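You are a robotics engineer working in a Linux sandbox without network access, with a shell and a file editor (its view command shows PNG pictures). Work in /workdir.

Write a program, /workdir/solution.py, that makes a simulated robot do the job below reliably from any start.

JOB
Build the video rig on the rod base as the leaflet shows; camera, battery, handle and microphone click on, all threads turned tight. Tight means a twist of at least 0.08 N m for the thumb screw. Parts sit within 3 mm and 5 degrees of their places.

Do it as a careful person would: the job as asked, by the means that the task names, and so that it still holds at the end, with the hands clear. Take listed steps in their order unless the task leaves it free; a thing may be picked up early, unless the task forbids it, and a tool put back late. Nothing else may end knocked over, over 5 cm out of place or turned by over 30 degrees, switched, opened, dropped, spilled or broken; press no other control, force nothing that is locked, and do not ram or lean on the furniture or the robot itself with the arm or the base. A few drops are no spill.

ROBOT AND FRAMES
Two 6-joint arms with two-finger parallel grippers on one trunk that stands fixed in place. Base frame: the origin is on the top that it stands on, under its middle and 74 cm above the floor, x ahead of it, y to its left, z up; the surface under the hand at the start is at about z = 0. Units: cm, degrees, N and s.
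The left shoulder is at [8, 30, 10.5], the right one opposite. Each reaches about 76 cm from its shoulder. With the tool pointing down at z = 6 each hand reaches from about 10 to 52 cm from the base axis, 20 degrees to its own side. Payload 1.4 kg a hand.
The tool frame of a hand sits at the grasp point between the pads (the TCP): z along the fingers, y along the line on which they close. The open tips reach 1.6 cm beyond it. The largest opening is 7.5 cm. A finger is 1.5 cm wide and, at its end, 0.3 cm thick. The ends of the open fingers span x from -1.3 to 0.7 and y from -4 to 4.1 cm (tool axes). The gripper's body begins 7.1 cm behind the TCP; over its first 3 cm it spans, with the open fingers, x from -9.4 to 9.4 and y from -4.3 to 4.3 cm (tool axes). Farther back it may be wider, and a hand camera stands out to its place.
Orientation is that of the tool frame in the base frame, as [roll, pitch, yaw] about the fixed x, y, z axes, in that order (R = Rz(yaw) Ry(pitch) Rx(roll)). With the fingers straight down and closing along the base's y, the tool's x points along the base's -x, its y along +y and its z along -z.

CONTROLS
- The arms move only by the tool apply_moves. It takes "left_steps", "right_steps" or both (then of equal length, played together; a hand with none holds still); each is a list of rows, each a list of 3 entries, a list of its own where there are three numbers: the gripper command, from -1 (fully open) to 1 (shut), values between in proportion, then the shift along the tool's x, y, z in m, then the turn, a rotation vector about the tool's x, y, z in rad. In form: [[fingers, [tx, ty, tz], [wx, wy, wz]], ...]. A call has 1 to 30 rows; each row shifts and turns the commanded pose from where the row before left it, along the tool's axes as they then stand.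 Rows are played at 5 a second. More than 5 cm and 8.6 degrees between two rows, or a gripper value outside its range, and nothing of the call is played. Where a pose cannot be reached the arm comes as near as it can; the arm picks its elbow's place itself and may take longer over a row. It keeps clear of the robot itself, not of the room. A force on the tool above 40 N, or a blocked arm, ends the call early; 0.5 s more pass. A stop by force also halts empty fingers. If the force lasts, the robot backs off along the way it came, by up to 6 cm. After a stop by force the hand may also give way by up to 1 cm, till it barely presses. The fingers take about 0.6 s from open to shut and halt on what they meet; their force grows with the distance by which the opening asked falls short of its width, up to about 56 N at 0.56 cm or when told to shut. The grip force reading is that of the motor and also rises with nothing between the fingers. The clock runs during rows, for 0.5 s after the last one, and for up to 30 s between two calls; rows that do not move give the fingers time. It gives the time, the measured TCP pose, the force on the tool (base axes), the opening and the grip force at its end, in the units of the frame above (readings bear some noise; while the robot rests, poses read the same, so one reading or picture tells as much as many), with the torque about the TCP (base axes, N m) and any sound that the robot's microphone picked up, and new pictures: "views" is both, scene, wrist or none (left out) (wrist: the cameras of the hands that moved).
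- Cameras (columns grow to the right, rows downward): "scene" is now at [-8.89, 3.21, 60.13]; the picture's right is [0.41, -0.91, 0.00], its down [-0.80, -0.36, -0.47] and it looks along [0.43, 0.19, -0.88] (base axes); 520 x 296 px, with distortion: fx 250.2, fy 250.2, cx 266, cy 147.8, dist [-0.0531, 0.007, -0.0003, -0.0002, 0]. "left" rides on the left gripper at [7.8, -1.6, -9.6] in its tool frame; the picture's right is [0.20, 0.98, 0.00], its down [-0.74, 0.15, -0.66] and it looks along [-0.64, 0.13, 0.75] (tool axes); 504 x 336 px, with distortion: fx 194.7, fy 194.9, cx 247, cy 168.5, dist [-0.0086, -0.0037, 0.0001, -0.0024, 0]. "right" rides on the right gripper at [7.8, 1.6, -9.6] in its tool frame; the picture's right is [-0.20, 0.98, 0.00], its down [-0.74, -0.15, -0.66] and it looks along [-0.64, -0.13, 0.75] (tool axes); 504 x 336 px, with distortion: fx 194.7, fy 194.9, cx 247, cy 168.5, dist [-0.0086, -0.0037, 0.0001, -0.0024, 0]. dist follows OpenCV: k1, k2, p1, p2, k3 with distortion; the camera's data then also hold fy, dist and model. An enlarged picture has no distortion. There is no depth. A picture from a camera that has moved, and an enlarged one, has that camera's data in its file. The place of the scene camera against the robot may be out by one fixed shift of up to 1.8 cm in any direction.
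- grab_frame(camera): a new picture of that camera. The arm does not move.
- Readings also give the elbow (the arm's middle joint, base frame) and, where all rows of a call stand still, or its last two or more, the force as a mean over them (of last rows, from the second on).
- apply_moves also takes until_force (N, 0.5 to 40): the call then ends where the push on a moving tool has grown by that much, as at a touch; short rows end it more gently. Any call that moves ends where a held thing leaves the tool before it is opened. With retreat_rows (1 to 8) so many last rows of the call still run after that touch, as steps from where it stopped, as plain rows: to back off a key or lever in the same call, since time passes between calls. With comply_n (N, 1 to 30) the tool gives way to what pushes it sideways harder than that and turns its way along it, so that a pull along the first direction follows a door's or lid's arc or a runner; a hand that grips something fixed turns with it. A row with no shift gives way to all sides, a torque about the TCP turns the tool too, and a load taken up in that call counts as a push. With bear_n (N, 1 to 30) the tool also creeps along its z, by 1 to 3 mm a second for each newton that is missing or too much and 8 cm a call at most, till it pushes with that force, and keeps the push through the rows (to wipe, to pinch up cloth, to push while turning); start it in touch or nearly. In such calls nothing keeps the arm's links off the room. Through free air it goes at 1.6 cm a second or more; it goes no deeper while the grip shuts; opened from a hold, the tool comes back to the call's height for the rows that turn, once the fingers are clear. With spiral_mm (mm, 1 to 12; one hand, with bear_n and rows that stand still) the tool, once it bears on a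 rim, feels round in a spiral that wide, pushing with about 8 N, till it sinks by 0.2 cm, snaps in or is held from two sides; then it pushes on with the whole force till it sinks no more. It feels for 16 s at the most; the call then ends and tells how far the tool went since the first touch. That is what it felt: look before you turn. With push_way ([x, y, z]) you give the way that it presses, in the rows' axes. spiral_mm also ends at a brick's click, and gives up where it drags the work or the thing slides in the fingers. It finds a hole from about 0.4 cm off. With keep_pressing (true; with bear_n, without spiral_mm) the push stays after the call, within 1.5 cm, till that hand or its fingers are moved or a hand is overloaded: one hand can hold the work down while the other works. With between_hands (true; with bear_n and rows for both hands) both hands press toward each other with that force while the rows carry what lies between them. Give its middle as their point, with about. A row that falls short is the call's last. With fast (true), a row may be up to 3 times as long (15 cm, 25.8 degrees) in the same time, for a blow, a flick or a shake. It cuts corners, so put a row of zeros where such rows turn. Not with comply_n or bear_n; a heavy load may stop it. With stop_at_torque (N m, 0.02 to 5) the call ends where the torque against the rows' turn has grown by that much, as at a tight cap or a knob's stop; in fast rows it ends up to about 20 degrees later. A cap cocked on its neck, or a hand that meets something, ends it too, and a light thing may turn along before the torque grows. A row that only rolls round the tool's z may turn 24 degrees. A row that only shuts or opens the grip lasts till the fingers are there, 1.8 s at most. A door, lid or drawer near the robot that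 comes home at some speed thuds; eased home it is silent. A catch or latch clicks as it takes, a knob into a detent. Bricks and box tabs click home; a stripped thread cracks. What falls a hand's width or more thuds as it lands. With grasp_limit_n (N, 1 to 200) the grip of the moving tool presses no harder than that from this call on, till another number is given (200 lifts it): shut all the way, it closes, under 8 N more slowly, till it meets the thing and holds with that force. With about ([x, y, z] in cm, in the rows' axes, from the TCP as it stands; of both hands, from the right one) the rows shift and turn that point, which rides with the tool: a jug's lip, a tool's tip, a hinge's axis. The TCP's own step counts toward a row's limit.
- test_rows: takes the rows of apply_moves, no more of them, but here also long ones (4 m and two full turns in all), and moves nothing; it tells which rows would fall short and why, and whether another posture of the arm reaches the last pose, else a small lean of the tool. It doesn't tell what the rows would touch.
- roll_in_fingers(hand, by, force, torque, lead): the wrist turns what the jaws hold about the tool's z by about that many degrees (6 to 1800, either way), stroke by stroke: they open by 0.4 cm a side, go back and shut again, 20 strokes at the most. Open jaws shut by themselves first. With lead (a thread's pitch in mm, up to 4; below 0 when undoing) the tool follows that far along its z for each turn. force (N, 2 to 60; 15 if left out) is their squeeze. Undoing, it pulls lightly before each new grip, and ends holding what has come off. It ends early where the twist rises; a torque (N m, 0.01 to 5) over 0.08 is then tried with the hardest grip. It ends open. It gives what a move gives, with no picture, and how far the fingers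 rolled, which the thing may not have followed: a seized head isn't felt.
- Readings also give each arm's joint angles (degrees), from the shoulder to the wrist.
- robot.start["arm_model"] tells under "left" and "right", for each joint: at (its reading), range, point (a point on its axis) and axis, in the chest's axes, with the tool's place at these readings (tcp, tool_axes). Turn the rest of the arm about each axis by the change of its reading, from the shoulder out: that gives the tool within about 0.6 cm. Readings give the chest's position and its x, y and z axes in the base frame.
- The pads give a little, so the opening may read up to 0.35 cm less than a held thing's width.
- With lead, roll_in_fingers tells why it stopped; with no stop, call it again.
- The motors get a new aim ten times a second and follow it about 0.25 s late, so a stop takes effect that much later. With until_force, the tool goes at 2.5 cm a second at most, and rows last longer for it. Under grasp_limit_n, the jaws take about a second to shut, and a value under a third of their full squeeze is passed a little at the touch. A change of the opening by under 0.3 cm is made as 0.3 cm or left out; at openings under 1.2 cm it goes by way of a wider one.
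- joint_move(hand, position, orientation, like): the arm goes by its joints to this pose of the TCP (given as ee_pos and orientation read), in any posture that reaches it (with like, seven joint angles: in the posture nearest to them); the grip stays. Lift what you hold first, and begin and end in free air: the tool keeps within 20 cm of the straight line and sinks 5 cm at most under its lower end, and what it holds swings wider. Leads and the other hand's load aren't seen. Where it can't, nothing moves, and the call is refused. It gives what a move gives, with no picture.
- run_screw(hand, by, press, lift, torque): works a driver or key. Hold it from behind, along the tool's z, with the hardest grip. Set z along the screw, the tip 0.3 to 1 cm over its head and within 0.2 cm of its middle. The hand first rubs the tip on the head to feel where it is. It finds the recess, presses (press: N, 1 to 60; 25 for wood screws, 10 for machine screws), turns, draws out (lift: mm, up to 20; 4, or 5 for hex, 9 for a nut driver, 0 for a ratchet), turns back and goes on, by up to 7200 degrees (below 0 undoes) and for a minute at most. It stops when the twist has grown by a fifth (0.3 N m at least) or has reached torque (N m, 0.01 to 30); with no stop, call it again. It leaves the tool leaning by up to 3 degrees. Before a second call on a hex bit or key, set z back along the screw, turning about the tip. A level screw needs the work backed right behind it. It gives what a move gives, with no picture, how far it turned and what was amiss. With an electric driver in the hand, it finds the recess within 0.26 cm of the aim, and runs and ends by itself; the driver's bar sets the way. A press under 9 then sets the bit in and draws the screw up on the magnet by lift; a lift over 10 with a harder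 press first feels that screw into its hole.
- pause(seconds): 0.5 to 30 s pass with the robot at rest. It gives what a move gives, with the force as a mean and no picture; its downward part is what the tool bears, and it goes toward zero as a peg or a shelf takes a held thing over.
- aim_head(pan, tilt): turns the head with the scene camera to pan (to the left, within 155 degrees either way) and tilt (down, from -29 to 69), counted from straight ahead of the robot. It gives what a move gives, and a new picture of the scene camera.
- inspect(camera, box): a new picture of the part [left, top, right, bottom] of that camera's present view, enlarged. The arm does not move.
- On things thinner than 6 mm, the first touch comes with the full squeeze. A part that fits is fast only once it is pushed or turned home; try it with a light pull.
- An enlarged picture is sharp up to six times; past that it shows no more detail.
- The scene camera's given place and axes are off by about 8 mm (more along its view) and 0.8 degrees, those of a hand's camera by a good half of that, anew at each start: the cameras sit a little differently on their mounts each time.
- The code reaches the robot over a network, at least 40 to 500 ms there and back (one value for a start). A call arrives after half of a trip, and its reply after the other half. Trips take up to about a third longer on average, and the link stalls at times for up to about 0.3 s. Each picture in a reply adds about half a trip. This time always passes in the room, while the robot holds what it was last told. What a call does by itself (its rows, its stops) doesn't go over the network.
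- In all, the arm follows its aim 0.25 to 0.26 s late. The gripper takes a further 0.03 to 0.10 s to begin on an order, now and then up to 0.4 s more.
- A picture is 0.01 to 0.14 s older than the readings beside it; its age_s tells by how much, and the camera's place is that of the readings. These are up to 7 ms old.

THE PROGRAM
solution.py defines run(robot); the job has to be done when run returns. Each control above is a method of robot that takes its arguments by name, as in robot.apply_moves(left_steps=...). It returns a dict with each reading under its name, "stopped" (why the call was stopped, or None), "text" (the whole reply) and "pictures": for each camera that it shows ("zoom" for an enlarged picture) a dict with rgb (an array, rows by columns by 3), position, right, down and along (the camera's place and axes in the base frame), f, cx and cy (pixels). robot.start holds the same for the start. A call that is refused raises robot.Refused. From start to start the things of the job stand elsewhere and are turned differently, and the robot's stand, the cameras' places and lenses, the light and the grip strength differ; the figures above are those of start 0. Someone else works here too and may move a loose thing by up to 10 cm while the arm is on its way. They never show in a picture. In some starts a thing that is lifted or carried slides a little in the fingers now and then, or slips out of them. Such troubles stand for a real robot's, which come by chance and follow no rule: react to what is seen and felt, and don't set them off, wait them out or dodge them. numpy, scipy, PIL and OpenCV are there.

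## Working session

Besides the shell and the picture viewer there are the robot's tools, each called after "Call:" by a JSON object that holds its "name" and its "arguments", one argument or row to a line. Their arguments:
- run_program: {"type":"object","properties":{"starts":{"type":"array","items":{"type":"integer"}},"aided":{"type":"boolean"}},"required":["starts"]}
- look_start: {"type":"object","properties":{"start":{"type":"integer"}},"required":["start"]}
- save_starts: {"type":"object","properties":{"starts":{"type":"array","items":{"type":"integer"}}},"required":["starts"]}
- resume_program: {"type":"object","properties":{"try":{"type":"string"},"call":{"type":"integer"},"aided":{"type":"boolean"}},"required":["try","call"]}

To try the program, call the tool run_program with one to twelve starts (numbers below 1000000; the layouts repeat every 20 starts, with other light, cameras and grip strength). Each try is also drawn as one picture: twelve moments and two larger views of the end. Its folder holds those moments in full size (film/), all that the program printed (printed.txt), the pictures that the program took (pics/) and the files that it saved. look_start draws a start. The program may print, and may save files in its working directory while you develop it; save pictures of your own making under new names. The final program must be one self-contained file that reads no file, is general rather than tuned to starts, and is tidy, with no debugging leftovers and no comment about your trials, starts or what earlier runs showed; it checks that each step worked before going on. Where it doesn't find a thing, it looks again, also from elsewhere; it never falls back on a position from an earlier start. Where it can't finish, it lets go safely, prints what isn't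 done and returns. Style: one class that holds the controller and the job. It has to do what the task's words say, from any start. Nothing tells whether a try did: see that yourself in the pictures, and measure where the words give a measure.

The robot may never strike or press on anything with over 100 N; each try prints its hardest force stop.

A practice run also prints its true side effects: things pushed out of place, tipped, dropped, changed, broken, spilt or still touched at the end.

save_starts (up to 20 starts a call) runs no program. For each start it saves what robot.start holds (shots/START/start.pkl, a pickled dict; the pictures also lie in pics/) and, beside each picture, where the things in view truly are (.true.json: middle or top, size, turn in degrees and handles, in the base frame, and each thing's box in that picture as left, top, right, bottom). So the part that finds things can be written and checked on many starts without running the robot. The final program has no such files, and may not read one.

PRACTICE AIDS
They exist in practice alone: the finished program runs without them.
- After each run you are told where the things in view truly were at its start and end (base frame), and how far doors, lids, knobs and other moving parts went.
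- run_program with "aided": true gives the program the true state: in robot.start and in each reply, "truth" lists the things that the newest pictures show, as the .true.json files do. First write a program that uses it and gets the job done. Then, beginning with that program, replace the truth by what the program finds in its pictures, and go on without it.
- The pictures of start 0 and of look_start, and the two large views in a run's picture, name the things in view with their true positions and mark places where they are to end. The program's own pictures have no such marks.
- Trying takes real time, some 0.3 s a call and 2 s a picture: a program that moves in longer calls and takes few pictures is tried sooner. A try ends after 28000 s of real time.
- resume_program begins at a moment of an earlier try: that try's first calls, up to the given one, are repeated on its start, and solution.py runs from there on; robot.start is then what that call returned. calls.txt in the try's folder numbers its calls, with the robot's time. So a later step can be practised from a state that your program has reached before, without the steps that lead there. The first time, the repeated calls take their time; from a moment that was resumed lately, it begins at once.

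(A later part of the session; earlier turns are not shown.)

```bash
cd /workdir; cat src/a_geo.py src/b_arm.py
```

```text
import itertools
from types import SimpleNamespace

import cv2
import numpy as np
from scipy.sparse import csr_matrix
from scipy.sparse.csgraph import dijkstra
from scipy.spatial import ConvexHull
from scipy.spatial.distance import cdist
from scipy.spatial.transform import Rotation

X, Y, Z = np.eye(3)

# Brightness, redness and blueness (logarithms, with the board as the reference), then their spreads.
PALETTE = {"board": (-0.05, 0.075, -0.19, 0.25, 0.04, 0.06), "table": (0.08, 0, -0.03, 0.08, 0.03, 0.04),
           "white": (0.25, 0, 0, 0.25, 0.04, 0.06), "steel": (-0.2, 0, 0, 0.45, 0.05, 0.07),
           "foam": (-0.7, 0, 0.02, 0.25, 0.05, 0.07),
           "dark": (-1.1, 0, -0.02, 0.4, 0.07, 0.1), "black": (-1.6, 0, 0, 0.5, 0.08, 0.1),
           "red": (-1, 1.05, -0.23, 0.5, 0.3, 0.15), "orange": (-0.5, 0.38, -0.8, 0.45, 0.12, 0.3),
           "green": (-0.8, -0.55, -0.35, 0.45, 0.2, 0.15), "blue": (-0.5, -0.41, 0.35, 0.4, 0.12, 0.12),
           "brown": (-0.7, 0.35, -0.31, 0.35, 0.08, 0.1)}
COLOURS = list(PALETTE)
LOOK_ALIKES = [("white", "steel"), ("foam", "dark", "black", "steel"), ("red", "brown"), ("orange", "brown"),
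               ("brown", "red", "orange"), ("green",), ("blue",)]


# ---------------------------------------------------------------- rigid motions

def unit(v):
    return v / (np.linalg.norm(v, axis=-1, keepdims=True) + 1e-12)


def turn(axis, angle):
    """Rotation matrices about a coordinate axis (0, 1 or 2), in radians."""
    angle = np.asarray(angle, float)
    i, j = (axis + 1) % 3, (axis + 2) % 3
    out = np.zeros(angle.shape + (3, 3))
    out[..., axis, axis] = 1
    out[..., i, i] = out[..., j, j] = np.cos(angle)
    out[..., j, i] = np.sin(angle)
    out[..., i, j] = -np.sin(angle)
    return out


def frame(position=(0, 0, 0), axes=np.eye(3)):
    position, axes = np.asarray(position, float), np.asarray(axes, float)
    out = np.zeros(np.broadcast_shapes(position.shape[:-1], axes.shape[:-2]) + (4, 4))
    out[..., :3, :3], out[..., :3, 3], out[..., 3, 3] = axes, position, 1
    return out


def inverse(pose):
    back = np.swapaxes(pose[..., :3, :3], -1, -2)
    return frame(-(back @ pose[..., :3, 3:])[..., 0], back)


def carry(pose, points):
    """Points (n, 3) taken through one pose or a stack of poses."""
    return points @ np.swapaxes(pose[..., :3, :3], -1, -2) + pose[..., None, :3, 3]


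def shifted(pose, by):
    return frame(pose[..., :3, 3] + by, pose[..., :3, :3])


def from_twist(twist):
    return frame(twist[..., :3], Rotation.from_rotvec(twist[..., 3:]).as_matrix())


def to_twist(pose):
    return np.concatenate([pose[..., :3, 3], Rotation.from_matrix(pose[..., :3, :3]).as_rotvec()], -1)


def apart(a, b):
    """The distance in cm and the angle in degrees between poses."""
    cosine = (np.sum(a[..., :3, :3] * b[..., :3, :3], (-1, -2)) - 1) / 2
    return np.linalg.norm(a[..., :3, 3] - b[..., :3, 3], axis=-1), np.degrees(np.arccos(np.clip(cosine, -1, 1)))


def adjoint(pose):
    out = np.zeros((6, 6))
    out[:3, :3] = out[3:, 3:] = pose[:3, :3]
    out[:3, 3:] = np.cross(pose[:3, 3], pose[:3, :3], axis=0)
    return out


def spread(shift, degrees):
    """Covariance of a pose from standard deviations in cm and degrees."""
    return np.diag(np.r_[np.broadcast_to(shift, 3), np.radians(np.broadcast_to(degrees, 3))] ** 2)


# ---------------------------------------------------------------- shapes

def solid(points, colour, rounding=0.0, rings=()):
    """A convex solid, grown by a rounding radius, with the rims of its holes as rings."""
    points = np.asarray(points, float)
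    hull = ConvexHull(points)
    normals = hull.equations[:, :3]
    edges = []
    for face, (corners, others) in enumerate(zip(hull.simplices, hull.neighbors)):
        for k, other in enumerate(others):
            bend = normals[face] @ normals[other]
            if other > face and bend < 0.9999:
                a, b = points[np.delete(corners, k)]
                edges.append((a, b, normals[face], normals[other], bend < 0.8 and rounding < 0.3, rounding))
    for ring, normal in rings:
        edges += [(a, b, normal, normal, True, 0.0) for a, b in zip(ring, np.roll(ring, -1, 0))]
    planes = hull.equations[np.unique(hull.equations.round(4) + 0.0, axis=0, return_index=True)[1]]
    middle = (points.min(0) + points.max(0)) / 2
    return SimpleNamespace(points=points, colour=colour, rounding=rounding, edges=edges,
                           faces=points[hull.simplices], face_normals=normals,
                           normals=planes[:, :3], offsets=rounding - planes[:, 3], middle=middle,
                           half=np.ptp(points, axis=0) / 2 + rounding,
                           radius=np.linalg.norm(points - middle, axis=1).max() + rounding)


def corners(xs, ys, zs):
    return np.array(list(itertools.product(*[np.atleast_1d(s) for s in (xs, ys, zs)])), float)


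def both(half, middle=0.0):
    return middle - half, middle + half


def box(xs, ys, zs, colour, rounding=0.0, rings=()):
    inner = [(low + rounding, high - rounding) for low, high in (xs, ys, zs)]
    return solid(corners(*inner), colour, rounding, rings)


def circle(middle, radius, axis, sides=24):
    angle = (np.arange(sides) + 0.5) * 2 * np.pi / sides
    u, v = np.eye(3)[(axis + 1) % 3], np.eye(3)[(axis + 2) % 3]
    return np.asarray(middle) + 1.003 * radius * (np.outer(np.cos(angle), u) + np.outer(np.sin(angle), v))


def drum(axis, profile, colour, middle=(0, 0, 0), rings=()):
    """A solid of revolution from (place along the axis, radius) pairs."""
    points = [circle(np.array(middle) + along * np.eye(3)[axis], radius, axis) for along, radius in profile]
    return solid(np.vstack(points), colour, 0.0, rings)


def rectangle(xs, ys, z):
    return corners(xs, ys, z)[[0, 1, 3, 2]]


def foot(half_x, ys, top, colour, depth=0.6, chamfer=0.3):
    """The chamfered plug under a part that clicks on."""
    tip = corners(both(half_x - chamfer), (ys[0] + chamfer, ys[1] - chamfer), top - depth)
    return solid(np.vstack([corners(both(half_x), ys, (top - depth + chamfer, top)), tip]), colour)


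def shape(solids, step=0.25):
    """Solids joined to one rigid shape, with their edges cut into short pieces."""
    rows = []
    for owner, part in enumerate(solids):
        for a, b, left, right, crease, rounding in part.edges:
            length = np.linalg.norm(b - a)
            count = max(1, round(length / max(step, length / 60)))
            for share in (np.arange(count) + 0.5) / count:
                rows.append(np.r_[a + share * (b - a), (b - a) / length, left, right,
                                  crease, rounding, length / count, owner])
    rows = np.array(rows)
    points = np.vstack([part.points for part in solids])
    middle = (points.min(0) + points.max(0)) / 2
    return SimpleNamespace(solids=solids, points=points, middle=middle, skin=skin(solids), templates={},
                           radius=max(np.linalg.norm(s.points - middle, axis=1).max() + s.rounding for s in solids),
                           at=rows[:, :3], along=rows[:, 3:6], left=rows[:, 6:9], right=rows[:, 9:12],
                           crease=rows[:, 12] > 0, rounding=rows[:, 13], length=rows[:, 14],
                           owner=rows[:, 15].astype(int))


def skin(solids, count=500):
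    """Points spread over the surface of solids, with their normals and colours."""
    faces = np.vstack([part.faces + part.rounding * part.face_normals[:, None] for part in solids])
    normals = np.vstack([part.face_normals for part in solids])
    owner = np.concatenate([np.full(len(part.faces), k) for k, part in enumerate(solids)])
    area = np.linalg.norm(np.cross(faces[:, 1] - faces[:, 0], faces[:, 2] - faces[:, 0]), axis=1)
    weight = np.cumsum(area / np.sqrt(np.bincount(owner, area))[owner])
    face = np.searchsorted(weight, (np.arange(count) + 0.5) / count * weight[-1])
    mix = np.random.default_rng(0).dirichlet(np.ones(3), count)
    return SimpleNamespace(at=np.einsum("ij,ijk->ik", mix, faces[face]), normal=normals[face], owner=owner[face],
                           colour=np.array([COLOURS.index(part.colour) for part in solids])[owner[face]])


def facing(model, eye):
    """The surface points of a model that show well from the eye."""
    spots = select(model.skin, np.sum(unit(eye - model.skin.at) * model.skin.normal, 1) > 0.35)
    return select(spots, ~hidden(model, eye, spots.at, spots.owner, 0.0))


def hidden(model, eye, points, owner=None, margin=-0.03):
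    """Which points the model hides from the eye, all in the model's frame."""
    out = np.zeros(len(points), bool)
    rays = points - eye
    reach = np.linalg.norm(rays, axis=1)
    for index, part in enumerate(model.solids):
        to_middle = part.middle - eye
        ahead = np.clip(rays @ to_middle / reach, 0, reach)
        near = to_middle @ to_middle - 2 * ahead * (rays @ to_middle) / reach + ahead ** 2
        near = (near < (part.radius + margin) ** 2) & ~out
        if owner is not None:
            near &= owner != index
        if not near.any():
            continue
        slope = rays[near] @ part.normals.T
        slope[np.abs(slope) < 1e-9] = 1e-9
        cross = (part.offsets + margin - part.normals @ eye) / slope
        enter = np.where(slope < 0, cross, 0).max(1)
        out[near] = enter < np.where(slope > 0, cross, 1).min(1).clip(max=1)
    return out


def gaps(model, points, radii, cap):
    """The room between balls and a model, in the model's frame, up to a cap."""
    out = np.full(len(points), float(cap))
    for part in model.solids:
        room = np.linalg.norm(np.maximum(np.abs(points - part.middle) - part.half, 0), axis=1) - radii
        near = np.flatnonzero(room < cap)
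        sunk = (points[near] @ part.normals.T - part.offsets).max(1)
        out[near] = np.minimum(out[near], np.where(sunk > 0, np.maximum(room[near], sunk - radii[near]),
                                                   sunk - radii[near]))
    return out


def outline(model, eye):
    """The edge pieces of a model that show from the eye: points, directions and outward sides."""
    to_eye = eye - model.at
    left = np.einsum("ij,ij->i", to_eye, model.left) > model.rounding
    right = np.einsum("ij,ij->i", to_eye, model.right) > model.rounding
    rim = left != right
    keep = np.flatnonzero(rim | (model.crease & left))
    rim, mean = rim[keep], unit(model.left[keep] + model.right[keep])
    side = unit(np.cross(model.along[keep], to_eye[keep]))
    side *= np.where(np.einsum("ij,ij->i", side, mean) < 0, -1, 1)[:, None]
    points = model.at[keep] + model.rounding[keep, None] * np.where(rim[:, None], side, mean)
    seen = ~hidden(model, eye, points, model.owner[keep])
    keep = keep[seen]
    return SimpleNamespace(at=points[seen], along=model.along[keep], side=side[seen], rim=rim[seen],
                           length=model.length[keep], owner=model.owner[keep])


def select(record, keep):
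    return SimpleNamespace(**{key: value[keep] for key, value in vars(record).items()})


# ---------------------------------------------------------------- pictures

def make_view(picture):
    """A picture without lens distortion, with its camera's given pose."""
    rgb, f = np.asarray(picture["rgb"], np.uint8), float(picture["f"])
    centre = np.array([picture["cx"], picture["cy"]], float) - 0.5
    if picture.get("dist") is not None:
        lens = np.array([[f, 0, centre[0]], [0, picture.get("fy", f), centre[1]], [0, 0, 1]])
        plain = np.array([[f, 0, centre[0]], [0, f, centre[1]], [0, 0, 1]])
        grid = cv2.initUndistortRectifyMap(lens, np.asarray(picture["dist"], float), None, plain,
                                           rgb.shape[1::-1], cv2.CV_32FC1)
        rgb = cv2.remap(rgb, *grid, cv2.INTER_CUBIC, borderMode=cv2.BORDER_REPLICATE)
    axes = np.array([picture["right"], picture["down"], picture["along"]], float).T
    return SimpleNamespace(image=rgb.astype(np.float32), f=f, centre=centre, size=np.array(rgb.shape[1::-1]),
                           given=frame(picture["position"], Rotation.from_matrix(axes).as_matrix()),
                           edge_maps=None, colours=None)


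def project(view, points):
    return view.centre + view.f * points[..., :2] / np.maximum(points[..., 2:], 0.5)


def in_picture(view, pixels, border=3):
    return np.all((pixels > border) & (pixels < view.size - 1 - border), -1)


def edge_maps(view):
    """For eight edge directions, each pixel's distance to the nearest such edge."""
    if view.edge_maps is None:
        soft = cv2.GaussianBlur(np.log(view.image + 25), (0, 0), 1.0)
        dx, dy = (cv2.Sobel(soft, cv2.CV_32F, *order) / 8 for order in ((1, 0), (0, 1)))
        best = (dx ** 2 + dy ** 2).argmax(2)[..., None]
        dx, dy = (np.take_along_axis(d, best, 2)[..., 0] for d in (dx, dy))
        edges = cv2.Canny((dx * 1000).astype(np.int16), (dy * 1000).astype(np.int16), 22, 45, L2gradient=True) > 0
        angle = np.arctan2(dy, dx) * 8 / np.pi
        view.edge_maps = np.stack([cv2.distanceTransform(
            np.uint8(~(edges & (np.abs((angle - k + 4) % 8 - 4) < 1))), cv2.DIST_L2, 3) for k in range(8)])
    return view.edge_maps


def pieces_in_view(view, model, pose, blocked=None, most=400):
    """Visible edge pieces of a model at a pose in the camera's frame, evenly thinned."""
    pieces = outline(model, inverse(pose)[:3, 3])
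    points = carry(pose, pieces.at)
    pieces.pixel = project(view, points)
    run = project(view, points + 0.01 * pieces.along @ pose[:3, :3].T) - pieces.pixel
    out = project(view, points + 0.01 * pieces.side @ pose[:3, :3].T) - pieces.pixel
    normal = unit(run[:, ::-1] * [1, -1])
    pieces.normal = normal * np.where(np.sum(normal * out, 1) < 0, -1, 1)[:, None]
    pieces.span = np.linalg.norm(run, axis=1) * 100 * pieces.length
    pieces.depth = points[:, 2]
    keep = in_picture(view, pieces.pixel) & (pieces.depth > 3)
    if blocked is not None and keep.any():
        keep[keep] = ~blocked(points[keep])
    pieces = select(pieces, keep)
    if len(pieces.span):
        total = np.cumsum(pieces.span)
        marks = np.arange(total[0] / 2, total[-1], max(3, total[-1] / most))
        pieces = select(pieces, np.unique(np.searchsorted(total, marks)))
        pieces.span = np.full(len(pieces.at), total[-1] / len(pieces.at))
    return pieces


def edge_candidates(view, pieces, reach):
    """Places and contrasts of the edges met along each piece's normal."""
    steps = np.arange(-reach - 2, reach + 2.5, 1.0)
    along = pieces.normal[:, ::-1] * [1, -1]
    profile = 0
    for aside in (-2, -1, 0, 1, 2):
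        at = (pieces.pixel + aside * along)[:, None] + steps[:, None] * pieces.normal[:, None]
        profile = profile + cv2.remap(view.image, at.astype(np.float32), None, cv2.INTER_LINEAR,
                                      borderMode=cv2.BORDER_REPLICATE) / 5
    change = profile[:, 2:] - profile[:, :-2]
    slope = np.linalg.norm(change, axis=2)
< truncated lines 320-366 >
...eye(6))
    for blurs in ((np.clip(0.25 * width, 3, 6), 3, 2.2), (2.2, 1.5, 1.1), (1.1, 0.8, 0.8)):
        now = pose @ from_twist(twist)
        pieces = pieces_in_view(view, model, now, blocked)
        if len(pieces.at) < 12:
            return None
        place, contrast = edge_candidates(view, pieces, int(2.5 * blurs[0]) + 3)
        rates = pixel_rates(view, now, pieces)
        slack = 0.02 * view.f / pieces.depth
        noise = (0.4 ** 2 + slack ** 2) * max(1.0, len(slack) / 25)
        step = np.zeros(6)
        for blur in np.repeat(blurs, 2):
            miss = place - (rates @ step)[:, None]
            chance = contrast * np.exp(-0.5 * miss ** 2 / (blur ** 2 + slack ** 2)[:, None])
            total = chance.sum(1)
            found = total / (total + 0.12)
            error = np.sum(chance * place, 1) / (total + 1e-9)
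            weighted = rates.T * (found / noise)
            info, pull = weighted @ rates, weighted @ error
            step = np.linalg.solve(info + prior, pull - prior @ twist)
        twist = to_twist(from_twist(twist) @ from_twist(step))
    return SimpleNamespace(pose=pose @ from_twist(twist), twist=twist, info=info, pull=pull - info @ step,
                           share=float(np.mean(found) / 0.85), count=len(found),
                           support=float(np.sum((found - 0.4) * pieces.span * np.where(pieces.rim, 1, 0.3))),
                           surprise=float(twist @ prior @ twist), pieces=pieces, found=found)


def colour_maps(view):
    """For each colour of the palette, how well each pixel matches it."""
    if view.colours is None:
        level = np.log(cv2.GaussianBlur(view.image, (0, 0), 0.7) / view.board + 0.06) - np.log(1.06)
        level = np.stack([level.mean(2), level[..., 0] - level[..., 1] + 0.075, level[..., 2] - level[..., 1] - 0.19])
        table = np.float32(list(PALETTE.values()))[..., None, None]
        near = np.stack([(1 + np.sum(((level - row[:3]) / row[3:]) ** 2, 0) / 6) ** -3 for row in table])
        behind = near[0] + 0.04 + np.multiply.outer(np.float32([2 * (name != "white") for name in PALETTE]), near[1])
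        view.colours = np.ascontiguousarray(near / (near + behind), np.float32)
    return view.colours


def look_up(view, maps, kinds, points):
    column, row = np.moveaxis(np.clip(project(view, points) + 0.5, 0, view.size - 1).astype(int), -1, 0)
    return maps[kinds, row, column]


def colour_match(view, model, pose, blocked=None):
    """How well the picture shows the model's colours at a pose in the camera's frame."""
    spots = facing(model, inverse(pose)[:3, 3])
    points = carry(pose, spots.at)
    keep = in_picture(view, project(view, points))
    if blocked is not None and keep.any():
        keep[keep] = ~blocked(points[keep])
    return float(look_up(view, colour_maps(view), spots.colour[keep], points[keep]).mean()) if keep.any() else 0.0


def thinned(record, count, weight=None):
    total = np.cumsum(np.ones(len(record.at)) if weight is None else weight)
    return select(record, np.searchsorted(total, (np.arange(count) + 0.5) / count * total[-1]))


def template(model, eye):
    """Some edge pieces and surface points that show from about this eye."""
    key = tuple(np.round(8 * unit(eye - model.middle))) + (round(2 * np.log(np.linalg.norm(eye - model.middle))),)
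    if key not in model.templates:
        pieces = outline(model, eye)
        model.templates[key] = thinned(pieces, 60, pieces.length), thinned(facing(model, eye), 50)
    return model.templates[key]


def lowest(model, axes):
    return min((part.points @ axes[2]).min() - part.rounding for part in model.solids)


def guesses(view, camera, model, key, rests, spots, floor, count):
    """The best resting poses of a model whose key solid lies over one of the spots (n, 2).

    camera is the camera's pose and floor gives the height of the surface under spots.
    """
    back, edges, colours = inverse(camera), edge_maps(view), colour_maps(view)
    anchor, found = model.solids[key].middle, []
    for down in rests:
        tipped = Rotation.align_vectors([-Z], [down])[0].as_matrix()
        places = np.c_[spots, floor(spots) + anchor @ tipped[2] - lowest(model, tipped)]
        seen = carry(back, places)
        near = cv2.dilate(colours[COLOURS.index(model.solids[key].colour)], np.ones((3, 3)),
                          iterations=max(1, int(0.3 * view.f / np.median(seen[:, 2]))))
        likely = look_up(view, near[None], 0, seen) > 0.65
        places = places[likely & in_picture(view, project(view, seen))]
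        cells = np.unique(np.floor(places[:, :2] / 10), axis=0, return_inverse=True)[1].ravel()
        for cell in np.unique(cells):
            here = places[cells == cell]
            middle, seen = here.mean(0), carry(back, here)[:, None]
            blur = max(1.5, 0.25 * view.f / seen[:, 0, 2].mean())
            for yaw in np.linspace(0, 2 * np.pi, int(np.clip(7 * model.radius, 20, 48)), endpoint=False):
                axes = turn(2, yaw) @ tipped
                pieces, patches = template(model, anchor + (camera[:3, 3] - middle) @ axes)
                into = (back[:3, :3] @ axes).T
                points = (pieces.at - anchor) @ into
                run = np.subtract(*project(view, seen.mean(0) + [points + 0.01 * pieces.along @ into, points]))
                kinds = np.round(np.arctan2(run[:, 0], -run[:, 1]) * 8 / np.pi).astype(int) % 8
                score = (np.mean(1 / (1 + (look_up(view, edges, kinds, seen + points) / blur) ** 2), 1)
                         * look_up(view, colours, patches.colour, seen + (patches.at - anchor) @ into).mean(1))
                found.append((score.max(), frame(here[score.argmax()] - axes @ anchor, axes)))
    best = []
    for score, pose in sorted(found, key=lambda entry: -entry[0]):
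        if len(best) < count and all(np.linalg.norm(carry(pose, model.points) - carry(other, model.points), axis=1).max()
                                     > 0.5 * model.radius for _, other in best):
            best.append((score, pose))
    return best


def about_middle(model, pose, shift, degrees):
    """Covariance of a model's own twist from spreads along and about the world's axes at its middle."""
    change = adjoint(frame(model.middle, pose[:3, :3].T))
    return change @ spread(shift, degrees) @ change.T


# ---------------------------------------------------------------- the robot's build

HANDS = ("left", "right")
SIDE = {"left": 1, "right": -1}
UPPER_ARM, FOREARM, WRIST_LINK, FOREARM_BEND = 26.4, 25.23, 7.4, np.radians(13.77)
FOREARM_ARCH = np.array([[0], [1.3], [1.2], [0.95], [0.7], [0.47], [0.24]])
WRIST_TO_TCP = np.array([4.4, 0, 16.6])
LOWER = np.radians([-143, -83, 24, -83, -83, -113])
UPPER = np.radians([143, 113, 168, 83, 83, 113])
FRICTION_LAG = np.radians([0.28, 0.25, 0.25, 0.22, 0.2, 0.15])
BACKLASH = np.radians([0.13, 0, 0, 0, 0, 0])
SAG_PER_NEWTON_METRE = np.radians([0, 0.06, 0.06, 0.4, 0.45, 0])
STIFFNESS = np.array([80, 80, 80, 10, 10, 10])
LINK_WEIGHTS = np.array([12.8, 9.8, 4.4, 3.9, 5.4])
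GIVE = spread(0.06, 0.12)
WIDEST, MOST_DROOP = 7.5, 7.0
FINGERTIP = np.array([0.17, 0, 1.6])

# Sections of a finger: z, then x of its back and front, then y of its inner and outer face.
FINGER = np.array([(1.6, -0.24, 0.59, 0, 0.21), (0.3, -1.46, 0.77, -0.03, 0.38), (-1.2, -2.72, 0.76, 0.04, 0.63),
                   (-4, -5, 0.81, 0.16, 1.74), (-5.5, -10, 0.8, 0.3, 2.4)])


def parked(hand):
    return np.radians([120 * SIDE[hand], 25, 65, 55, 0, 0])


def raised(joints):
    """The same swing and roll with the hand held high."""
    return joints * [1, 0, 0, 0, 0, 1] + np.radians([0, 10, 70, 65, 0, 0])


def skeleton(hand, joints):
    """A point on each joint's axis, the axes, and the tool's pose, in the robot's base frame."""
    swing, shoulder, elbow, pitch, yaw, roll = np.moveaxis(joints, -1, 0)
    plane = turn(2, swing)
    points = [np.broadcast_to([6, 30 * SIDE[hand], 10.5], plane.shape[:-1])]
    points.append(points[0] + 2 * plane[..., 0])
    for length, slope in ((UPPER_ARM, shoulder), (FOREARM, shoulder + elbow - FOREARM_BEND),
                          (WRIST_LINK, shoulder + elbow + pitch)):
        link = plane @ turn(1, slope)
        points.append(points[-1] + length * link[..., 2])
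    axes = link @ turn(0, yaw) @ turn(2, roll)
    directions = [plane[..., 2]] + 3 * [plane[..., 1]] + [link[..., 0], axes[..., 2]]
    return np.stack(points + points[-1:], -2), np.stack(directions, -2), frame(points[-1] + axes @ WRIST_TO_TCP, axes)


def solve_arm(hand, tool):
    """Joint angles for tool poses in the robot's base frame."""
    axes = tool[..., :3, :3]
    wrist = tool[..., :3, 3] - axes @ WRIST_TO_TCP - [6, 30 * SIDE[hand], 10.5]
    swing = np.arctan2(wrist[..., 1], wrist[..., 0])
    rest = turn(2, -swing) @ axes
    slope = (np.arctan2(rest[..., 0, 2], rest[..., 2, 2]) + 0.5) % (2 * np.pi) - 0.5
    out = np.hypot(wrist[..., 0], wrist[..., 1]) - 2 - WRIST_LINK * np.sin(slope)
    up = wrist[..., 2] - WRIST_LINK * np.cos(slope)
    bend = np.arccos(np.clip((out ** 2 + up ** 2 - UPPER_ARM ** 2 - FOREARM ** 2) / (2 * UPPER_ARM * FOREARM), -1, 1))
    shoulder = np.arctan2(out, up) - np.arctan2(FOREARM * np.sin(bend), UPPER_ARM + FOREARM * np.cos(bend))
    elbow = bend + FOREARM_BEND
    return np.stack([swing, shoulder, elbow, slope - shoulder - elbow, -np.arcsin(np.clip(rest[..., 1, 2], -1, 1)),
                     np.arctan2(rest[..., 1, 0], rest[..., 1, 1])], -1)


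def leeway(joints):
    """Degrees left to the nearest joint limit, or till the wrist comes too near the axis of the swing."""
    slopes = np.cumsum(joints[..., 1:4], -1) - [0, FOREARM_BEND, 0]
    out = np.sin(slopes) @ [UPPER_ARM, FOREARM, WRIST_LINK]
    return np.minimum(np.degrees(np.minimum(joints - LOWER, UPPER - joints).min(-1)), 2 * (out - 9))


def sag(hand, joints):
    """How far the links hang below the motors' readings under their own weight."""
    points, directions, tool = skeleton(hand, joints)
    middles = np.concatenate([(points[..., 1:4, :] + points[..., 2:5, :]) / 2,
                              carry(tool, np.array([(-4.4, 0, -11.6), (-3.4, 0, -6.6)]))], -2)
    levers = middles[..., None, :, :] - points[..., None, :]
    torques = np.sum(np.cross(levers, -Z) * directions[..., None, :], -1) * np.triu(np.ones((6, 5)), -1)
    return torques @ LINK_WEIGHTS / 100 * SAG_PER_NEWTON_METRE


def torques(hand, joints, point, weight):
    """The torque on each joint from a weight at a point of the tool."""
    points, directions, tool = skeleton(hand, joints)
    return np.cross(directions, carry(tool, point[..., None, :]) - points) @ Z * -weight / 100


def droop(hand, joints, point, weight):
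    """By how many degrees such a weight turns the tool away from the motors' aim."""
    yielded = (torques(hand, joints, point, weight) / STIFFNESS)[..., None] * skeleton(hand, joints)[1]
    return np.degrees(np.linalg.norm(yielded.sum(-2), axis=-1))


def lags_for(hand, joints, force):
    """How far beyond a posture the motors must aim to press down with the fingertips."""
    return torques(hand, joints, FINGERTIP, force) * (1 / STIFFNESS + SAG_PER_NEWTON_METRE)


def shortest_way(nodes, free):
    """A chain of postures from the first node to the second; its legs are checked only as they are needed."""
    lengths = np.linalg.norm((nodes[:, None] - nodes) * [1, 1, 0.8, 0.5, 0.5, 0.3], axis=2) + 0.1
    near = lengths <= np.sort(lengths)[:, :12].max(1)
    costs, checked = lengths.copy(), set()
    for attempt in range(300):
        if attempt == 25:
            costs *= near | near.T
        before = dijkstra(costs, indices=1, return_predecessors=True)[1]
        path = [0]
        while before[path[-1]] >= 0:
            path.append(before[path[-1]])
        if path[-1] != 1:
            break
        for a, b in sorted(set(zip(path, path[1:])) - checked):
            if not free(np.linspace(nodes[a], nodes[b], int(40 * lengths[a, b]))).all():
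                costs[a, b] = costs[b, a] = 0
                break
            checked.add((a, b))
        else:
            return nodes[path]
    return None


def fingers_shape(opening):
    """The two fingers as the hand's camera sees them: outlines only."""
    sections = [corners(row[1:3], row[3:] + opening / 2, row[0]) for row in FINGER[:4]]
    solids = [solid(np.vstack(pair) * [1, side, 1], "dark") for side in (1, -1) for pair in zip(sections, sections[1:])]
    for part in solids:
        part.edges = [edge[:4] + (False, 0.0) for edge in part.edges if edge[0][2] != edge[1][2] or edge[0][2] > 1.5]
    return shape(solids, 0.1)


def gripper_balls():
    """Balls that fill the shut gripper: middle, radius, and the shift along y for each cm of opening."""
    balls = []
    for z in (1.47, 1.1, 0.65, 0.1, -0.6, -1.4, -2.3, -3.3, -4.5, -5.7):
        back, front, inner, outer = (np.interp(-z, -FINGER[:, 0], FINGER[:, k]) for k in range(1, 5))
        radius = (outer - inner) / 2 + 0.02
        back -= np.interp(z, (-4.5, -3.3, 1.5), (0.6, 0.8, 0.0))
        for x in np.linspace(back + radius, front - radius, int((front - back) / (0.35 + 1.3 * radius)) + 2):
            balls += [(x, side * (inner + radius), z, radius, side / 2) for side in (1, -1)]
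    balls += [(x, y, -7.1, 1.6, 0) for x in (-8.2, -5.6, -3, -0.4) for y in (-3.1, 0, 3.1)]
    balls += [(-4.4, 0, z, 3.4, 0) for z in (-10.5, -13.5, -16.6)]
    return np.array(balls + [(0.5, 0, -11, 1.4, 0), (3, 0, -11, 1.4, 0), (5.5, 0, -11, 1.6, 0)])


GRIPPER = gripper_balls()


def hand_balls(hand, opening):
    """Middles and radii of the balls of a hand with its camera, in the tool's frame."""
    middles = GRIPPER[:, :3] + np.multiply.outer(opening, GRIPPER[:, 4])[..., None] * Y
    lens = np.broadcast_to([8.3, -1.7 * SIDE[hand], -10.3], middles.shape[:-2] + (1, 3))
    return np.concatenate([middles, lens], -2), np.r_[GRIPPER[:, 3], 2.1]


def arm_balls(hand, joints):
    """Middles and radii of the balls of an arm, from the shoulder out, and the tool's pose."""
    points, directions, tool = skeleton(hand, joints)
    links = [points[..., k, None, :] + np.outer(shares, np.ones(3)) * np.diff(points, axis=-2)[..., k, None, :]
             for k, shares in ((1, np.arange(7) / 7), (2, np.arange(7) / 7), (3, (0, 0.5)))]
    links[1] = links[1] + np.cross(links[1][..., 1:2, :] - links[1][..., :1, :], directions[..., 2:3, :]) * FOREARM_ARCH
    motor = points[..., 4:5, :] - np.array([[4.5], [7.3]]) * directions[..., 4:5, :]
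    radii = np.r_[5.5, [4.3] * 6, 5.2, 4.5, [3.4] * 5, 4.2, 4.0, 3.9, 3.9]
    return np.concatenate(links + [motor], -2), radii, tool


def stand_shape():
    """The post of the head and the feet of the arms."""
    solids = [drum(2, [(0, 6), (70, 6)], "dark", (-2, 0, 0))]
    for side in (1, -1):
        solids += [box((1.5, 10.5), both(10.5, 30 * side), (0, 2.2), "dark"),
                   drum(2, [(0, 5.5), (7, 5.5)], "dark", (6, 30 * side, 0))]
    return shape(solids, 5)
```

```bash
cd /workdir; cat src/c_parts.py
```

```text
# ---------------------------------------------------------------- the rig

# The world's frame lies on the table under the middle of the rod base, with y toward the rig's front.
# Each part is modelled the way it stands on the finished rig.
BOARD = ((-10, 20.85), (-35.42, 48.42), (0, 0.8))
SCREW_BLOCKS = [(13, 1, 2.13), (13, 6.5, 2.13)]
MICROPHONE_BLOCK = (16, -10.5, 1.5)

# Where parts can stand in their holders.
SEATS = {"green": [frame((13, 15.2, 1.1))], "orange": [frame((13, 20.8, 1.1))],
         "screw": [frame((x, y, top + 0.34)) for x, y, top in SCREW_BLOCKS],
         "microphone": [frame(MICROPHONE_BLOCK, turn(2, yaw)) for yaw in (0, np.pi)]}
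SEAT_DEPTHS = {"green": 1.9, "orange": 1.9, "screw": 1.0, "microphone": 0.6}

# Each part and its kind, in the order in which they are told apart best.
PARTS = {"green filter": "green", "orange filter": "orange", "camera": "camera", "hood": "hood", "battery": "battery",
         "handle": "handle", "lens support": "support", "microphone": "microphone", "rod 1": "rod", "rod 2": "rod",
         "thumb screw 1": "screw", "thumb screw 2": "screw"}
EITHER_WAY = turn(2, [0, np.pi])
RESTING, SEATED = ((0.3, 0.3, 0.1), (6, 6, 7)), ((0.12, 0.12, 0.1), 1.0)


def floor_height(spots, rim=0.3):
    (near, far), (right, left), (_, top) = BOARD
    return top * ((np.abs(spots[..., 0] - (near + far) / 2) < (far - near) / 2 + rim)
                  & (np.abs(spots[..., 1] - (left + right) / 2) < (left - right) / 2 + rim))


def window(xs, y, zs):
    return corners(xs, y, zs)[[0, 1, 3, 2]]


def walls(floor):
    """The edges round the floor of a recess, each of which shows where its wall does."""
    return [(np.array([a + 0.5 * unit(b - a), b - 0.5 * unit(b - a)]), unit(floor.mean(0) - (a + b) / 2))
            for a, b in zip(floor, np.roll(floor, -1, 0))]


def base_solids():
    rings = []
    for half, ys in ((1.75, (-1.25, 5.25)), (1.85, (-7.65, -4.55))):
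        rings += [(rectangle(both(half), ys, 4.8), Z)] + walls(rectangle(both(half), ys, 4.25))
    for x in (-3, 3):
        rings += [(circle((x, 7.4, 4.8), 0.26, 2, 12), Z), (circle((x, 9, 3), 0.78, 1), Y)]
    return [box(both(4.6), both(9), (0.8, 4.8), "dark", 0, rings), box(both(5.8), (-8.5, 8), (0.8, 1.15), "dark", 0.15)]


def holder_solids():
    x, y, top = MICROPHONE_BLOCK
    solids = [box((8.8, 17.2), (13, 23), (0.8, 2.93), "dark", 0.1),
              box(both(1.6, x), both(2, y), (0.8, top), "dark", 0.08, [(rectangle(both(0.85, x), both(0.9, y), top), Z)])]
    solids += [box(both(1.2, x), both(1.2, y), (0.8, top), "dark", 0.08, [(circle((x, y, top), 0.34, 2, 12), Z)])
               for x, y, top in SCREW_BLOCKS]
    return solids + [box((2.77, 10), both(0.39, y), (0.8, 1.9), "dark", 0.15) for y in (33, 43)]


def bench_shapes(fixtures):
    """The board with what is fixed on it, to be seen, and the fixtures alone, to be kept clear of."""
    return shape(fixtures + [box(*BOARD, "board")]), shape(fixtures, 5)


def keep_out_shape():
    """The room around the leaflet and the leads."""
    leaflet = np.vstack([corners((27.2, 50), (-20, 34), (0, 2.5)), corners((40, 50), (-20, 34), 28)])
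    return shape([solid(leaflet, "white"), box((-8, 30), (-50, -38.5), (0, 1.2), "white"),
                  box((-8, 30), (52.5, 61), (0, 1.2), "white")], 5)


def pinches(middle, closing, width, cost=0.0, depths=(0.9, 0.1)):
    """Grasps across a width from all round: the tool's poses in the part's frame, widths and costs."""
    first = unit(np.cross(closing, Y if abs(closing[1]) < 0.9 else X))
    out = []
    for angle, flip, depth in itertools.product(np.radians(np.arange(0, 360, 7.5)), (1, -1), depths):
        ahead = np.cos(angle) * first + np.sin(angle) * np.cross(closing, first)
        axes = np.c_[np.cross(flip * closing, ahead), flip * closing, ahead]
        out.append((frame(np.array(middle) - depth * ahead, axes), width, cost + 0.5 * depth + 4 * max(0, depth - 1)))
    return out


def round_pinches(middle, width, cost=0.0, depths=(0.9,)):
    """Grasps across a barrel that lies along y, coming at it from the side."""
    every = [grasp for angle in np.radians(np.arange(0, 180, 15))
             for grasp in pinches(middle, turn(1, angle) @ X, width, cost, depths)]
    return [grasp for grasp in every if np.isclose(abs(grasp[0][1, 2]), np.sin(np.radians([0, 15, 30, 45]))).any()]


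def kind_of_part(solids, key, rests, falls, grasps, spins=np.eye(3)[None], unsteady=0.0, clearance=1.1, axis=None,
                 faintest=0.5, weight=0.0, hollow=None):
    """A kind of part: its shape, the solid to look for, the ways it lies, its grasps and its symmetry."""
    model = shape(solids)
    matter = model if hollow is None else shape(hollow, 5)
    poses, widths, costs = (np.array(column) for column in zip(*grasps))

    def clear(which, tests):
        for aside, back, wider in tests:
            middles, radii = hand_balls("left", widths[which] + wider)
            points = carry(poses[which] @ frame((aside, 0, -back)), middles)
            room = gaps(matter, points.reshape(-1, 3), np.tile(radii, len(points)), 0.1)
            which = which[room.reshape(len(points), -1).min(1) > 0]
        return which
    free = clear(np.arange(len(poses)), [(0, back, 0.3) for back in (0, 1, 2.5)])
    costs = costs + 3 * ~np.isin(np.arange(len(poses)), clear(free, [(aside, -0.05, 0.18) for aside in (0.1, -0.1)]))
    return SimpleNamespace(model=model, key=key, rests=rests, falls=falls, grasps=poses[free], widths=widths[free],
                           costs=costs[free], unsteady=unsteady, opening=lambda width: np.minimum(width + clearance, WIDEST),
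                           spins=frame(axes=spins), axis=axis, faintest=faintest, weight=weight,
                           hull=np.vstack([thinned(model.skin, 50).at, model.points[ConvexHull(model.points).vertices][::2]]))


def without_spin(kind, cov):
    """Covariance of a part's pose without the turn that changes nothing."""
    kept = np.ones(6) if kind.axis is None else 1 - np.eye(6)[3 + kind.axis]
    return cov * np.outer(kept, kept)


def looseness(kind, pose, shift, degrees):
    return without_spin(kind, about_middle(kind.model, pose, shift, degrees))


def rod_kind():
    solids = [drum(1, [(-7, 0.63), (-6.88, 0.75), (6.88, 0.75), (7, 0.63)], "steel")]
    grasps = [grasp for y, cost in ((0, 0.3), (1.5, 0), (-1.5, 0), (3, 0.5), (-3, 0.5))
              for grasp in pinches((0, y, 0), X, 1.5, cost, (1.0, 1.2))]
    spins = np.vstack([turn(1, angle) @ EITHER_WAY for angle in np.radians((0, 15, -15, 30, -30))])
    return kind_of_part(solids, 0, [-Z], [], [grasp for grasp in grasps if grasp[0][2, 2] < -0.5], spins, axis=1, faintest=0.35)


def screw_kind():
    solids = [drum(2, [(0.23, 0.9), (0.29, 0.96), (1.34, 0.96), (1.4, 0.9)], "red"),
              drum(2, [(-0.34, 0.48), (0.23, 0.48)], "red"), drum(2, [(-1.3, 0.23), (-0.34, 0.23)], "steel")]
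    grasps = pinches((0, 0, 0.85), Y, 1.9, 0, (1.0, 1.25))
    grasps += [grasp for grasp in pinches((0, 0, -1.12), Y, 0.46, 0.5, (1.1, 1.25)) if abs(grasp[0][2, 2]) < 0.4]
    grasps += [grasp for grasp in pinches((0, 0, 0.05), Z, 2.7, 2.5, (1.2,)) if grasp[0][0, 2] > 0.999]
    return kind_of_part(solids, 0, [X], [unit(X - 0.42 * Z), Z], grasps, turn(2, np.radians(np.arange(0, 360, 15))), axis=2)


def support_kind():
    rings = [(circle((x, 0.9 * y, 1.3), 0.79, 1), y * Y) for x in (-3, 3) for y in (-1, 1)]
    solids = [box(both(4.3), both(0.9), (0, 2.6), "red", 0.12, rings), box(both(1.38), both(0.59), (2.4, 4), "black", 0.15)]
    grasps = pinches((0, 0, 1.7), Y, 1.8, 0, (0.7, 1.1)) + pinches((0, 0, 3.3), X, 2.76, 2, (1.0,))
    grasps += [grasp for x in (-3.2, 3.2) for grasp in pinches((x, 0, 1.3), Z, 2.6, 3, (1.1,))]
    return kind_of_part(solids, 0, [-Z], [Y, X], grasps, EITHER_WAY)


def hood_kind():
    bores = [(circle((x, 0, 1.3), 0.8, 1), -Y) for x in (-3, 3)]
    slots = [(rectangle(both(3.62), both(0.39, y), 9.85), Z) for y in (0.87, 2.67)]
    flare = np.vstack([corners(both(4.08), 3.53, (2.63, 9.7)), corners(both(5.34), 6.34, (2.24, 10.41))])
    solids = [box(both(4.3), (0, 4.2), (0, 2.6), "dark", 0.05, bores),
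              box(both(4.08), (0, 3.53), (2.6, 9.85), "black", 0, slots + [(window(both(2.85), 0, (3.6, 9.07)), -Y)]),
              solid(flare, "black")]
    hollow = [solids[0], box(both(4.08), (0, 3.53), (2.6, 3.6), "black"), box(both(4.08), (0, 3.53), (9.07, 9.85), "black")]
    hollow += [box(xs, (0, 3.53), (3.6, 9.07), "black") for xs in ((-4.08, -2.85), (2.85, 4.08))]
    hollow += [solid(np.vstack([flare[wall], flare[wall] + 0.2 * inward]), "black")
               for wall, inward in (([0, 1, 4, 5], X), ([2, 3, 6, 7], -X), ([0, 2, 4, 6], Z), ([1, 3, 5, 7], -Z))]
    grasps = []
    for middle, closing, width, cost, way in (
            ((0, 3.17, 9.9), Y, 6.34, 0, -Z), ((3.9, 3.17, 6.3), Y, 6.34, 2, -X), ((-3.9, 3.17, 6.3), Y, 6.34, 2, X),
            ((0, 2.1, 0.9), Y, 4.2, 3, Z), ((0, 0.9, 9.46), Z, 0.78, 3, Y), ((0, 0.9, 1.8), Z, 3.6, 3, Y),
            ((3.47, 0.9, 6.3), X, 1.23, 3, Y), ((-3.47, 0.9, 6.3), X, 1.23, 3, Y), ((0, 5.4, 10.07), unit(Z - 0.25 * Y), 0.25, 3, -Y),
            ((4.81, 5.4, 6.3), unit(X - 0.45 * Y), 0.25, 3, -Y), ((-4.81, 5.4, 6.3), unit(X + 0.45 * Y), 0.25, 3, -Y)):
        grasps += [grasp for grasp in pinches(middle, closing, width, cost, (0.1 if width > 6 else 0.6,)) if grasp[0][:3, 2] @ way > 0.6]
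    falls = [-Y, Y, unit(X - 0.16 * Y), unit(-X - 0.16 * Y), unit(Z - 0.09 * Y)]
    return kind_of_part(solids, 1, [-Z], falls, grasps, hollow=hollow, weight=0.6)


def filter_kind(colour):
    rings = [(window(both(2.93), 0.3 * y, (0.68, 6.32)), y * Y) for y in (-1, 1)] + walls(window(both(2.93), 0, (0.68, 6.32)))
    plate = np.vstack([corners(both(3.5), both(0.3), (0.2, 7.03)), corners(both(3.3), both(0.1), 0)])
    solids = [box(both(1.6), both(0.3), (6.8, 9.4), colour, 0.03), solid(plate, colour, 0, rings)]
    grasps = pinches((0, 0, 8.5), Y, 0.6, 0, (0.6,)) + pinches((0, 0, 8.5), X, 3.2, 1, (0.6,))
    return kind_of_part(solids, 0, [Y], [], [grasp for grasp in grasps if grasp[0][2, 2] < 0.1], EITHER_WAY, 0, 0.7)


def camera_kind():
    vents = [(window(2.8, both(0.115, y), (4.8, 6)), X) for y in np.arange(-2.935, -0.9, 0.5)]
    solids = [box(both(2.8), both(3.6), (0, 6.6), "white", 0.5, vents)]
    solids += [drum(1, [(a, 2.4), (b, 2.4)], colour, (0, 0, 3.35))
               for a, b, colour in ((3.6, 9.98, "black"), (9.98, 10.57, "orange"), (10.57, 11.3, "black"))]
    solids += [foot(1.72, (-2.02, 4.4), 0, "dark"), box(both(2.08), (-3.61, -3.5), (2, 5.77), "dark"),
               box(both(1.58), both(2.2), (6.6, 7.18), "dark", 0.08, [(rectangle(both(0.96), both(1.68), 7.18), Z)])]
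    grasps = [grasp for y, cost in ((4.9, 1.5), (6, 2.2), (7.3, 3.5), (8.6, 6)) for grasp in round_pinches((0, y, 3.35), 4.8, cost)]
    return kind_of_part(solids, 1, [-X, -Z], [X], grasps + pinches((0, 2.2, 4.2), X, 5.6, 0, (0.1,)), weight=4.4)


def battery_kind():
    solids = [box(both(2.6), both(2), (0, 7), "blue", 0.4), foot(1.8, both(1.52), 0, "dark", 0.6, 0.25)]
    grasps = [grasp for z, cost in ((3.5, 0), (5.3, 0.3)) for closing, width in ((X, 5.2), (Y, 4))
              for grasp in pinches((0, 0, z), closing, width, cost)]
    return kind_of_part(solids, 0, [X, Y, -Z], [Z], grasps, EITHER_WAY, weight=2.6)


def handle_kind():
    solids = [box(both(1.19), both(4.8), (2.8, 4.8), "brown", 0.6), box(both(1.3), both(2), (0, 0.41), "dark", 0.08),
              box(both(0.76), both(0.91), (0.3, 2.9), "dark", 0.15), foot(0.9, both(1.6), 0, "dark", 0.6, 0.25),
              box(both(1.18), both(1.28), (4.75, 5.4), "dark", 0.08, [(rectangle(both(0.85), both(0.87), 5.4), Z)])]
    grasps = pinches((0, 0, 3.8), X, 2.38)
    for y in (-3, 3):
        grasps += pinches((0, y, 3.8), Z, 2, 1.5, (0.9, 0.4)) + pinches((0, y, 3.8), X, 2.38, 1, (0.6,))
    return kind_of_part(solids, 0, [X, -Z], [Z], grasps, EITHER_WAY, 2.0)


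def microphone_kind():
    axis = (0, 0, 2.47)
    solids = [drum(1, [(-5.26, 0.98), (0.09, 0.98)], "black", axis),
              drum(1, [(0.09, 0.98), (0.43, 1.35), (3.47, 1.35), (3.97, 0.84)], "foam", axis),
              box(both(0.6), both(1.1), (0.39, 1.48), "red", 0.15), box(both(1.02), both(1.11), (0, 0.36), "dark", 0.08),
              foot(0.81, both(0.87), 0, "dark", 0.6, 0.23)]
    grasps = [grasp for y, width, cost in ((-1.2, 1.96, 0), (-2.1, 1.96, 0.3), (-3.1, 1.96, 0.7), (-4.1, 1.96, 1.5), (2.2, 2.7, 2))
              for grasp in round_pinches((0, y, 2.47), width, cost, (0.9, 1.2))]
    return kind_of_part(solids, 1, [X, -X], [-Z, Z], grasps)


# The leaflet's steps in order: the part's kind, what carries it, its place on that, and the way it comes in from.
STEPS = {
    "far rod": ("rod", "base", (3, 10.5, 3), 5.5 * Y),
    "near rod": ("rod", "base", (-3, 10.5, 3), 5.5 * Y),
    "far thumb screw": ("screw", "base", (3, 7.4, 5.2), 0.9 * Z),
    "near thumb screw": ("screw", "base", (-3, 7.4, 5.2), 0.9 * Z),
    "lens support": ("support", "base", (0, 11.4, 1.7), 7.0 * Y),
    "camera": ("camera", "base", (0, 0.8, 4.8), 0.6 * Z),
    "hood": ("hood", "base", (0, 13.7, 1.7), 3.8 * Y),
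    "green filter": ("green", "hood", (0, 0.87, 2.85), 7.0 * Z),
    "orange filter": ("orange", "hood", (0, 2.67, 2.85), 7.0 * Z),
    "battery": ("battery", "base", (0, -6.1, 4.8), 0.6 * Z),
    "handle": ("handle", "camera", (0, 0, 7.18), 0.6 * Z),
    "microphone": ("microphone", "handle", (0, 0, 5.4), 0.6 * Z),
}

# Where the fingertips press a part that clicks on, and how far apart they stand for that.
PRESS_POINTS = {"camera": ((0, 0.8, 7.18), 0.0), "battery": ((0, 0, 7), 0.0), "handle": ((0, 0, 5.4), 0.0),
                "microphone": ((0, -0.55, 3.35), 0.9)}


def kinds_of_parts():
    return {"rod": rod_kind(), "screw": screw_kind(), "support": support_kind(), "camera": camera_kind(),
            "hood": hood_kind(), "green": filter_kind("green"), "orange": filter_kind("orange"),
            "battery": battery_kind(), "handle": handle_kind(), "microphone": microphone_kind()}


APPROACH, REGRASP, HANDOVER = 4.0, 4.0, 0.5


def make_place(offset, out=Z, depth=0.0, origin=np.eye(4), **more):
    """Where a part may be put on a carrier: the way out, how deep it sits, and how steeply the tool must point down."""
    plain = dict(final=False, cost=0.0, steepness=0.5, lean=0, carrier="bench", step=None)
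    return SimpleNamespace(pose=origin @ offset, offset=offset, out=out, depth=depth,
                           way=(depth + 1.5) * origin[:3, :3] @ out, **{**plain, **more})


def place_costs(place):
    return np.where(place.room > 0.02, place.reach + 0.2 / place.room.clip(0.02, 0.5) - 0.4, np.inf)


def room_between(giver, grasps, widths, openings):
    """The room between two hands on one part while either of them opens and backs away."""
    hands, least = (giver, HANDS[giver == "left"]), np.inf
    for mover, share, back in ((0, 0, 0), (0, 1, 0), (1, 1, 0), (0, 0.5, 0), (1, 0.5, 0), (0, 1, 1.5), (1, 1, 1.5)):
        moving = np.eye(2)[mover]
        (first, radii), (second, _) = map(hand_balls, hands, widths + share * moving * (openings - widths))
        between = cdist(carry(grasps[0], first - back * moving[0] * Z), carry(grasps[1], second - back * moving[1] * Z))
        least = min(least, (between - 1.1 * (radii + radii[:, None])).min())
        if least < 0.2:
            break
    return least


def room_between_arms(hands, postures):
    """The least room between each arm and the other arm with its hand, over some postures of both."""
    arms, wholes = [], []
    for hand, joints in zip(hands, postures):
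        (links, link_radii, tools), (middles, radii) = arm_balls(hand, joints), hand_balls(hand, WIDEST)
        arms.append((links.reshape(-1, 3), np.tile(link_radii, len(joints))))
        wholes.append((np.concatenate([links, carry(tools, middles)], 1).reshape(-1, 3), np.tile(np.r_[link_radii, radii], len(joints))))
    return min((cdist(arm[0], whole[0]) - arm[1][:, None] - whole[1]).min() for arm, whole in zip(arms, wholes[::-1]))
```

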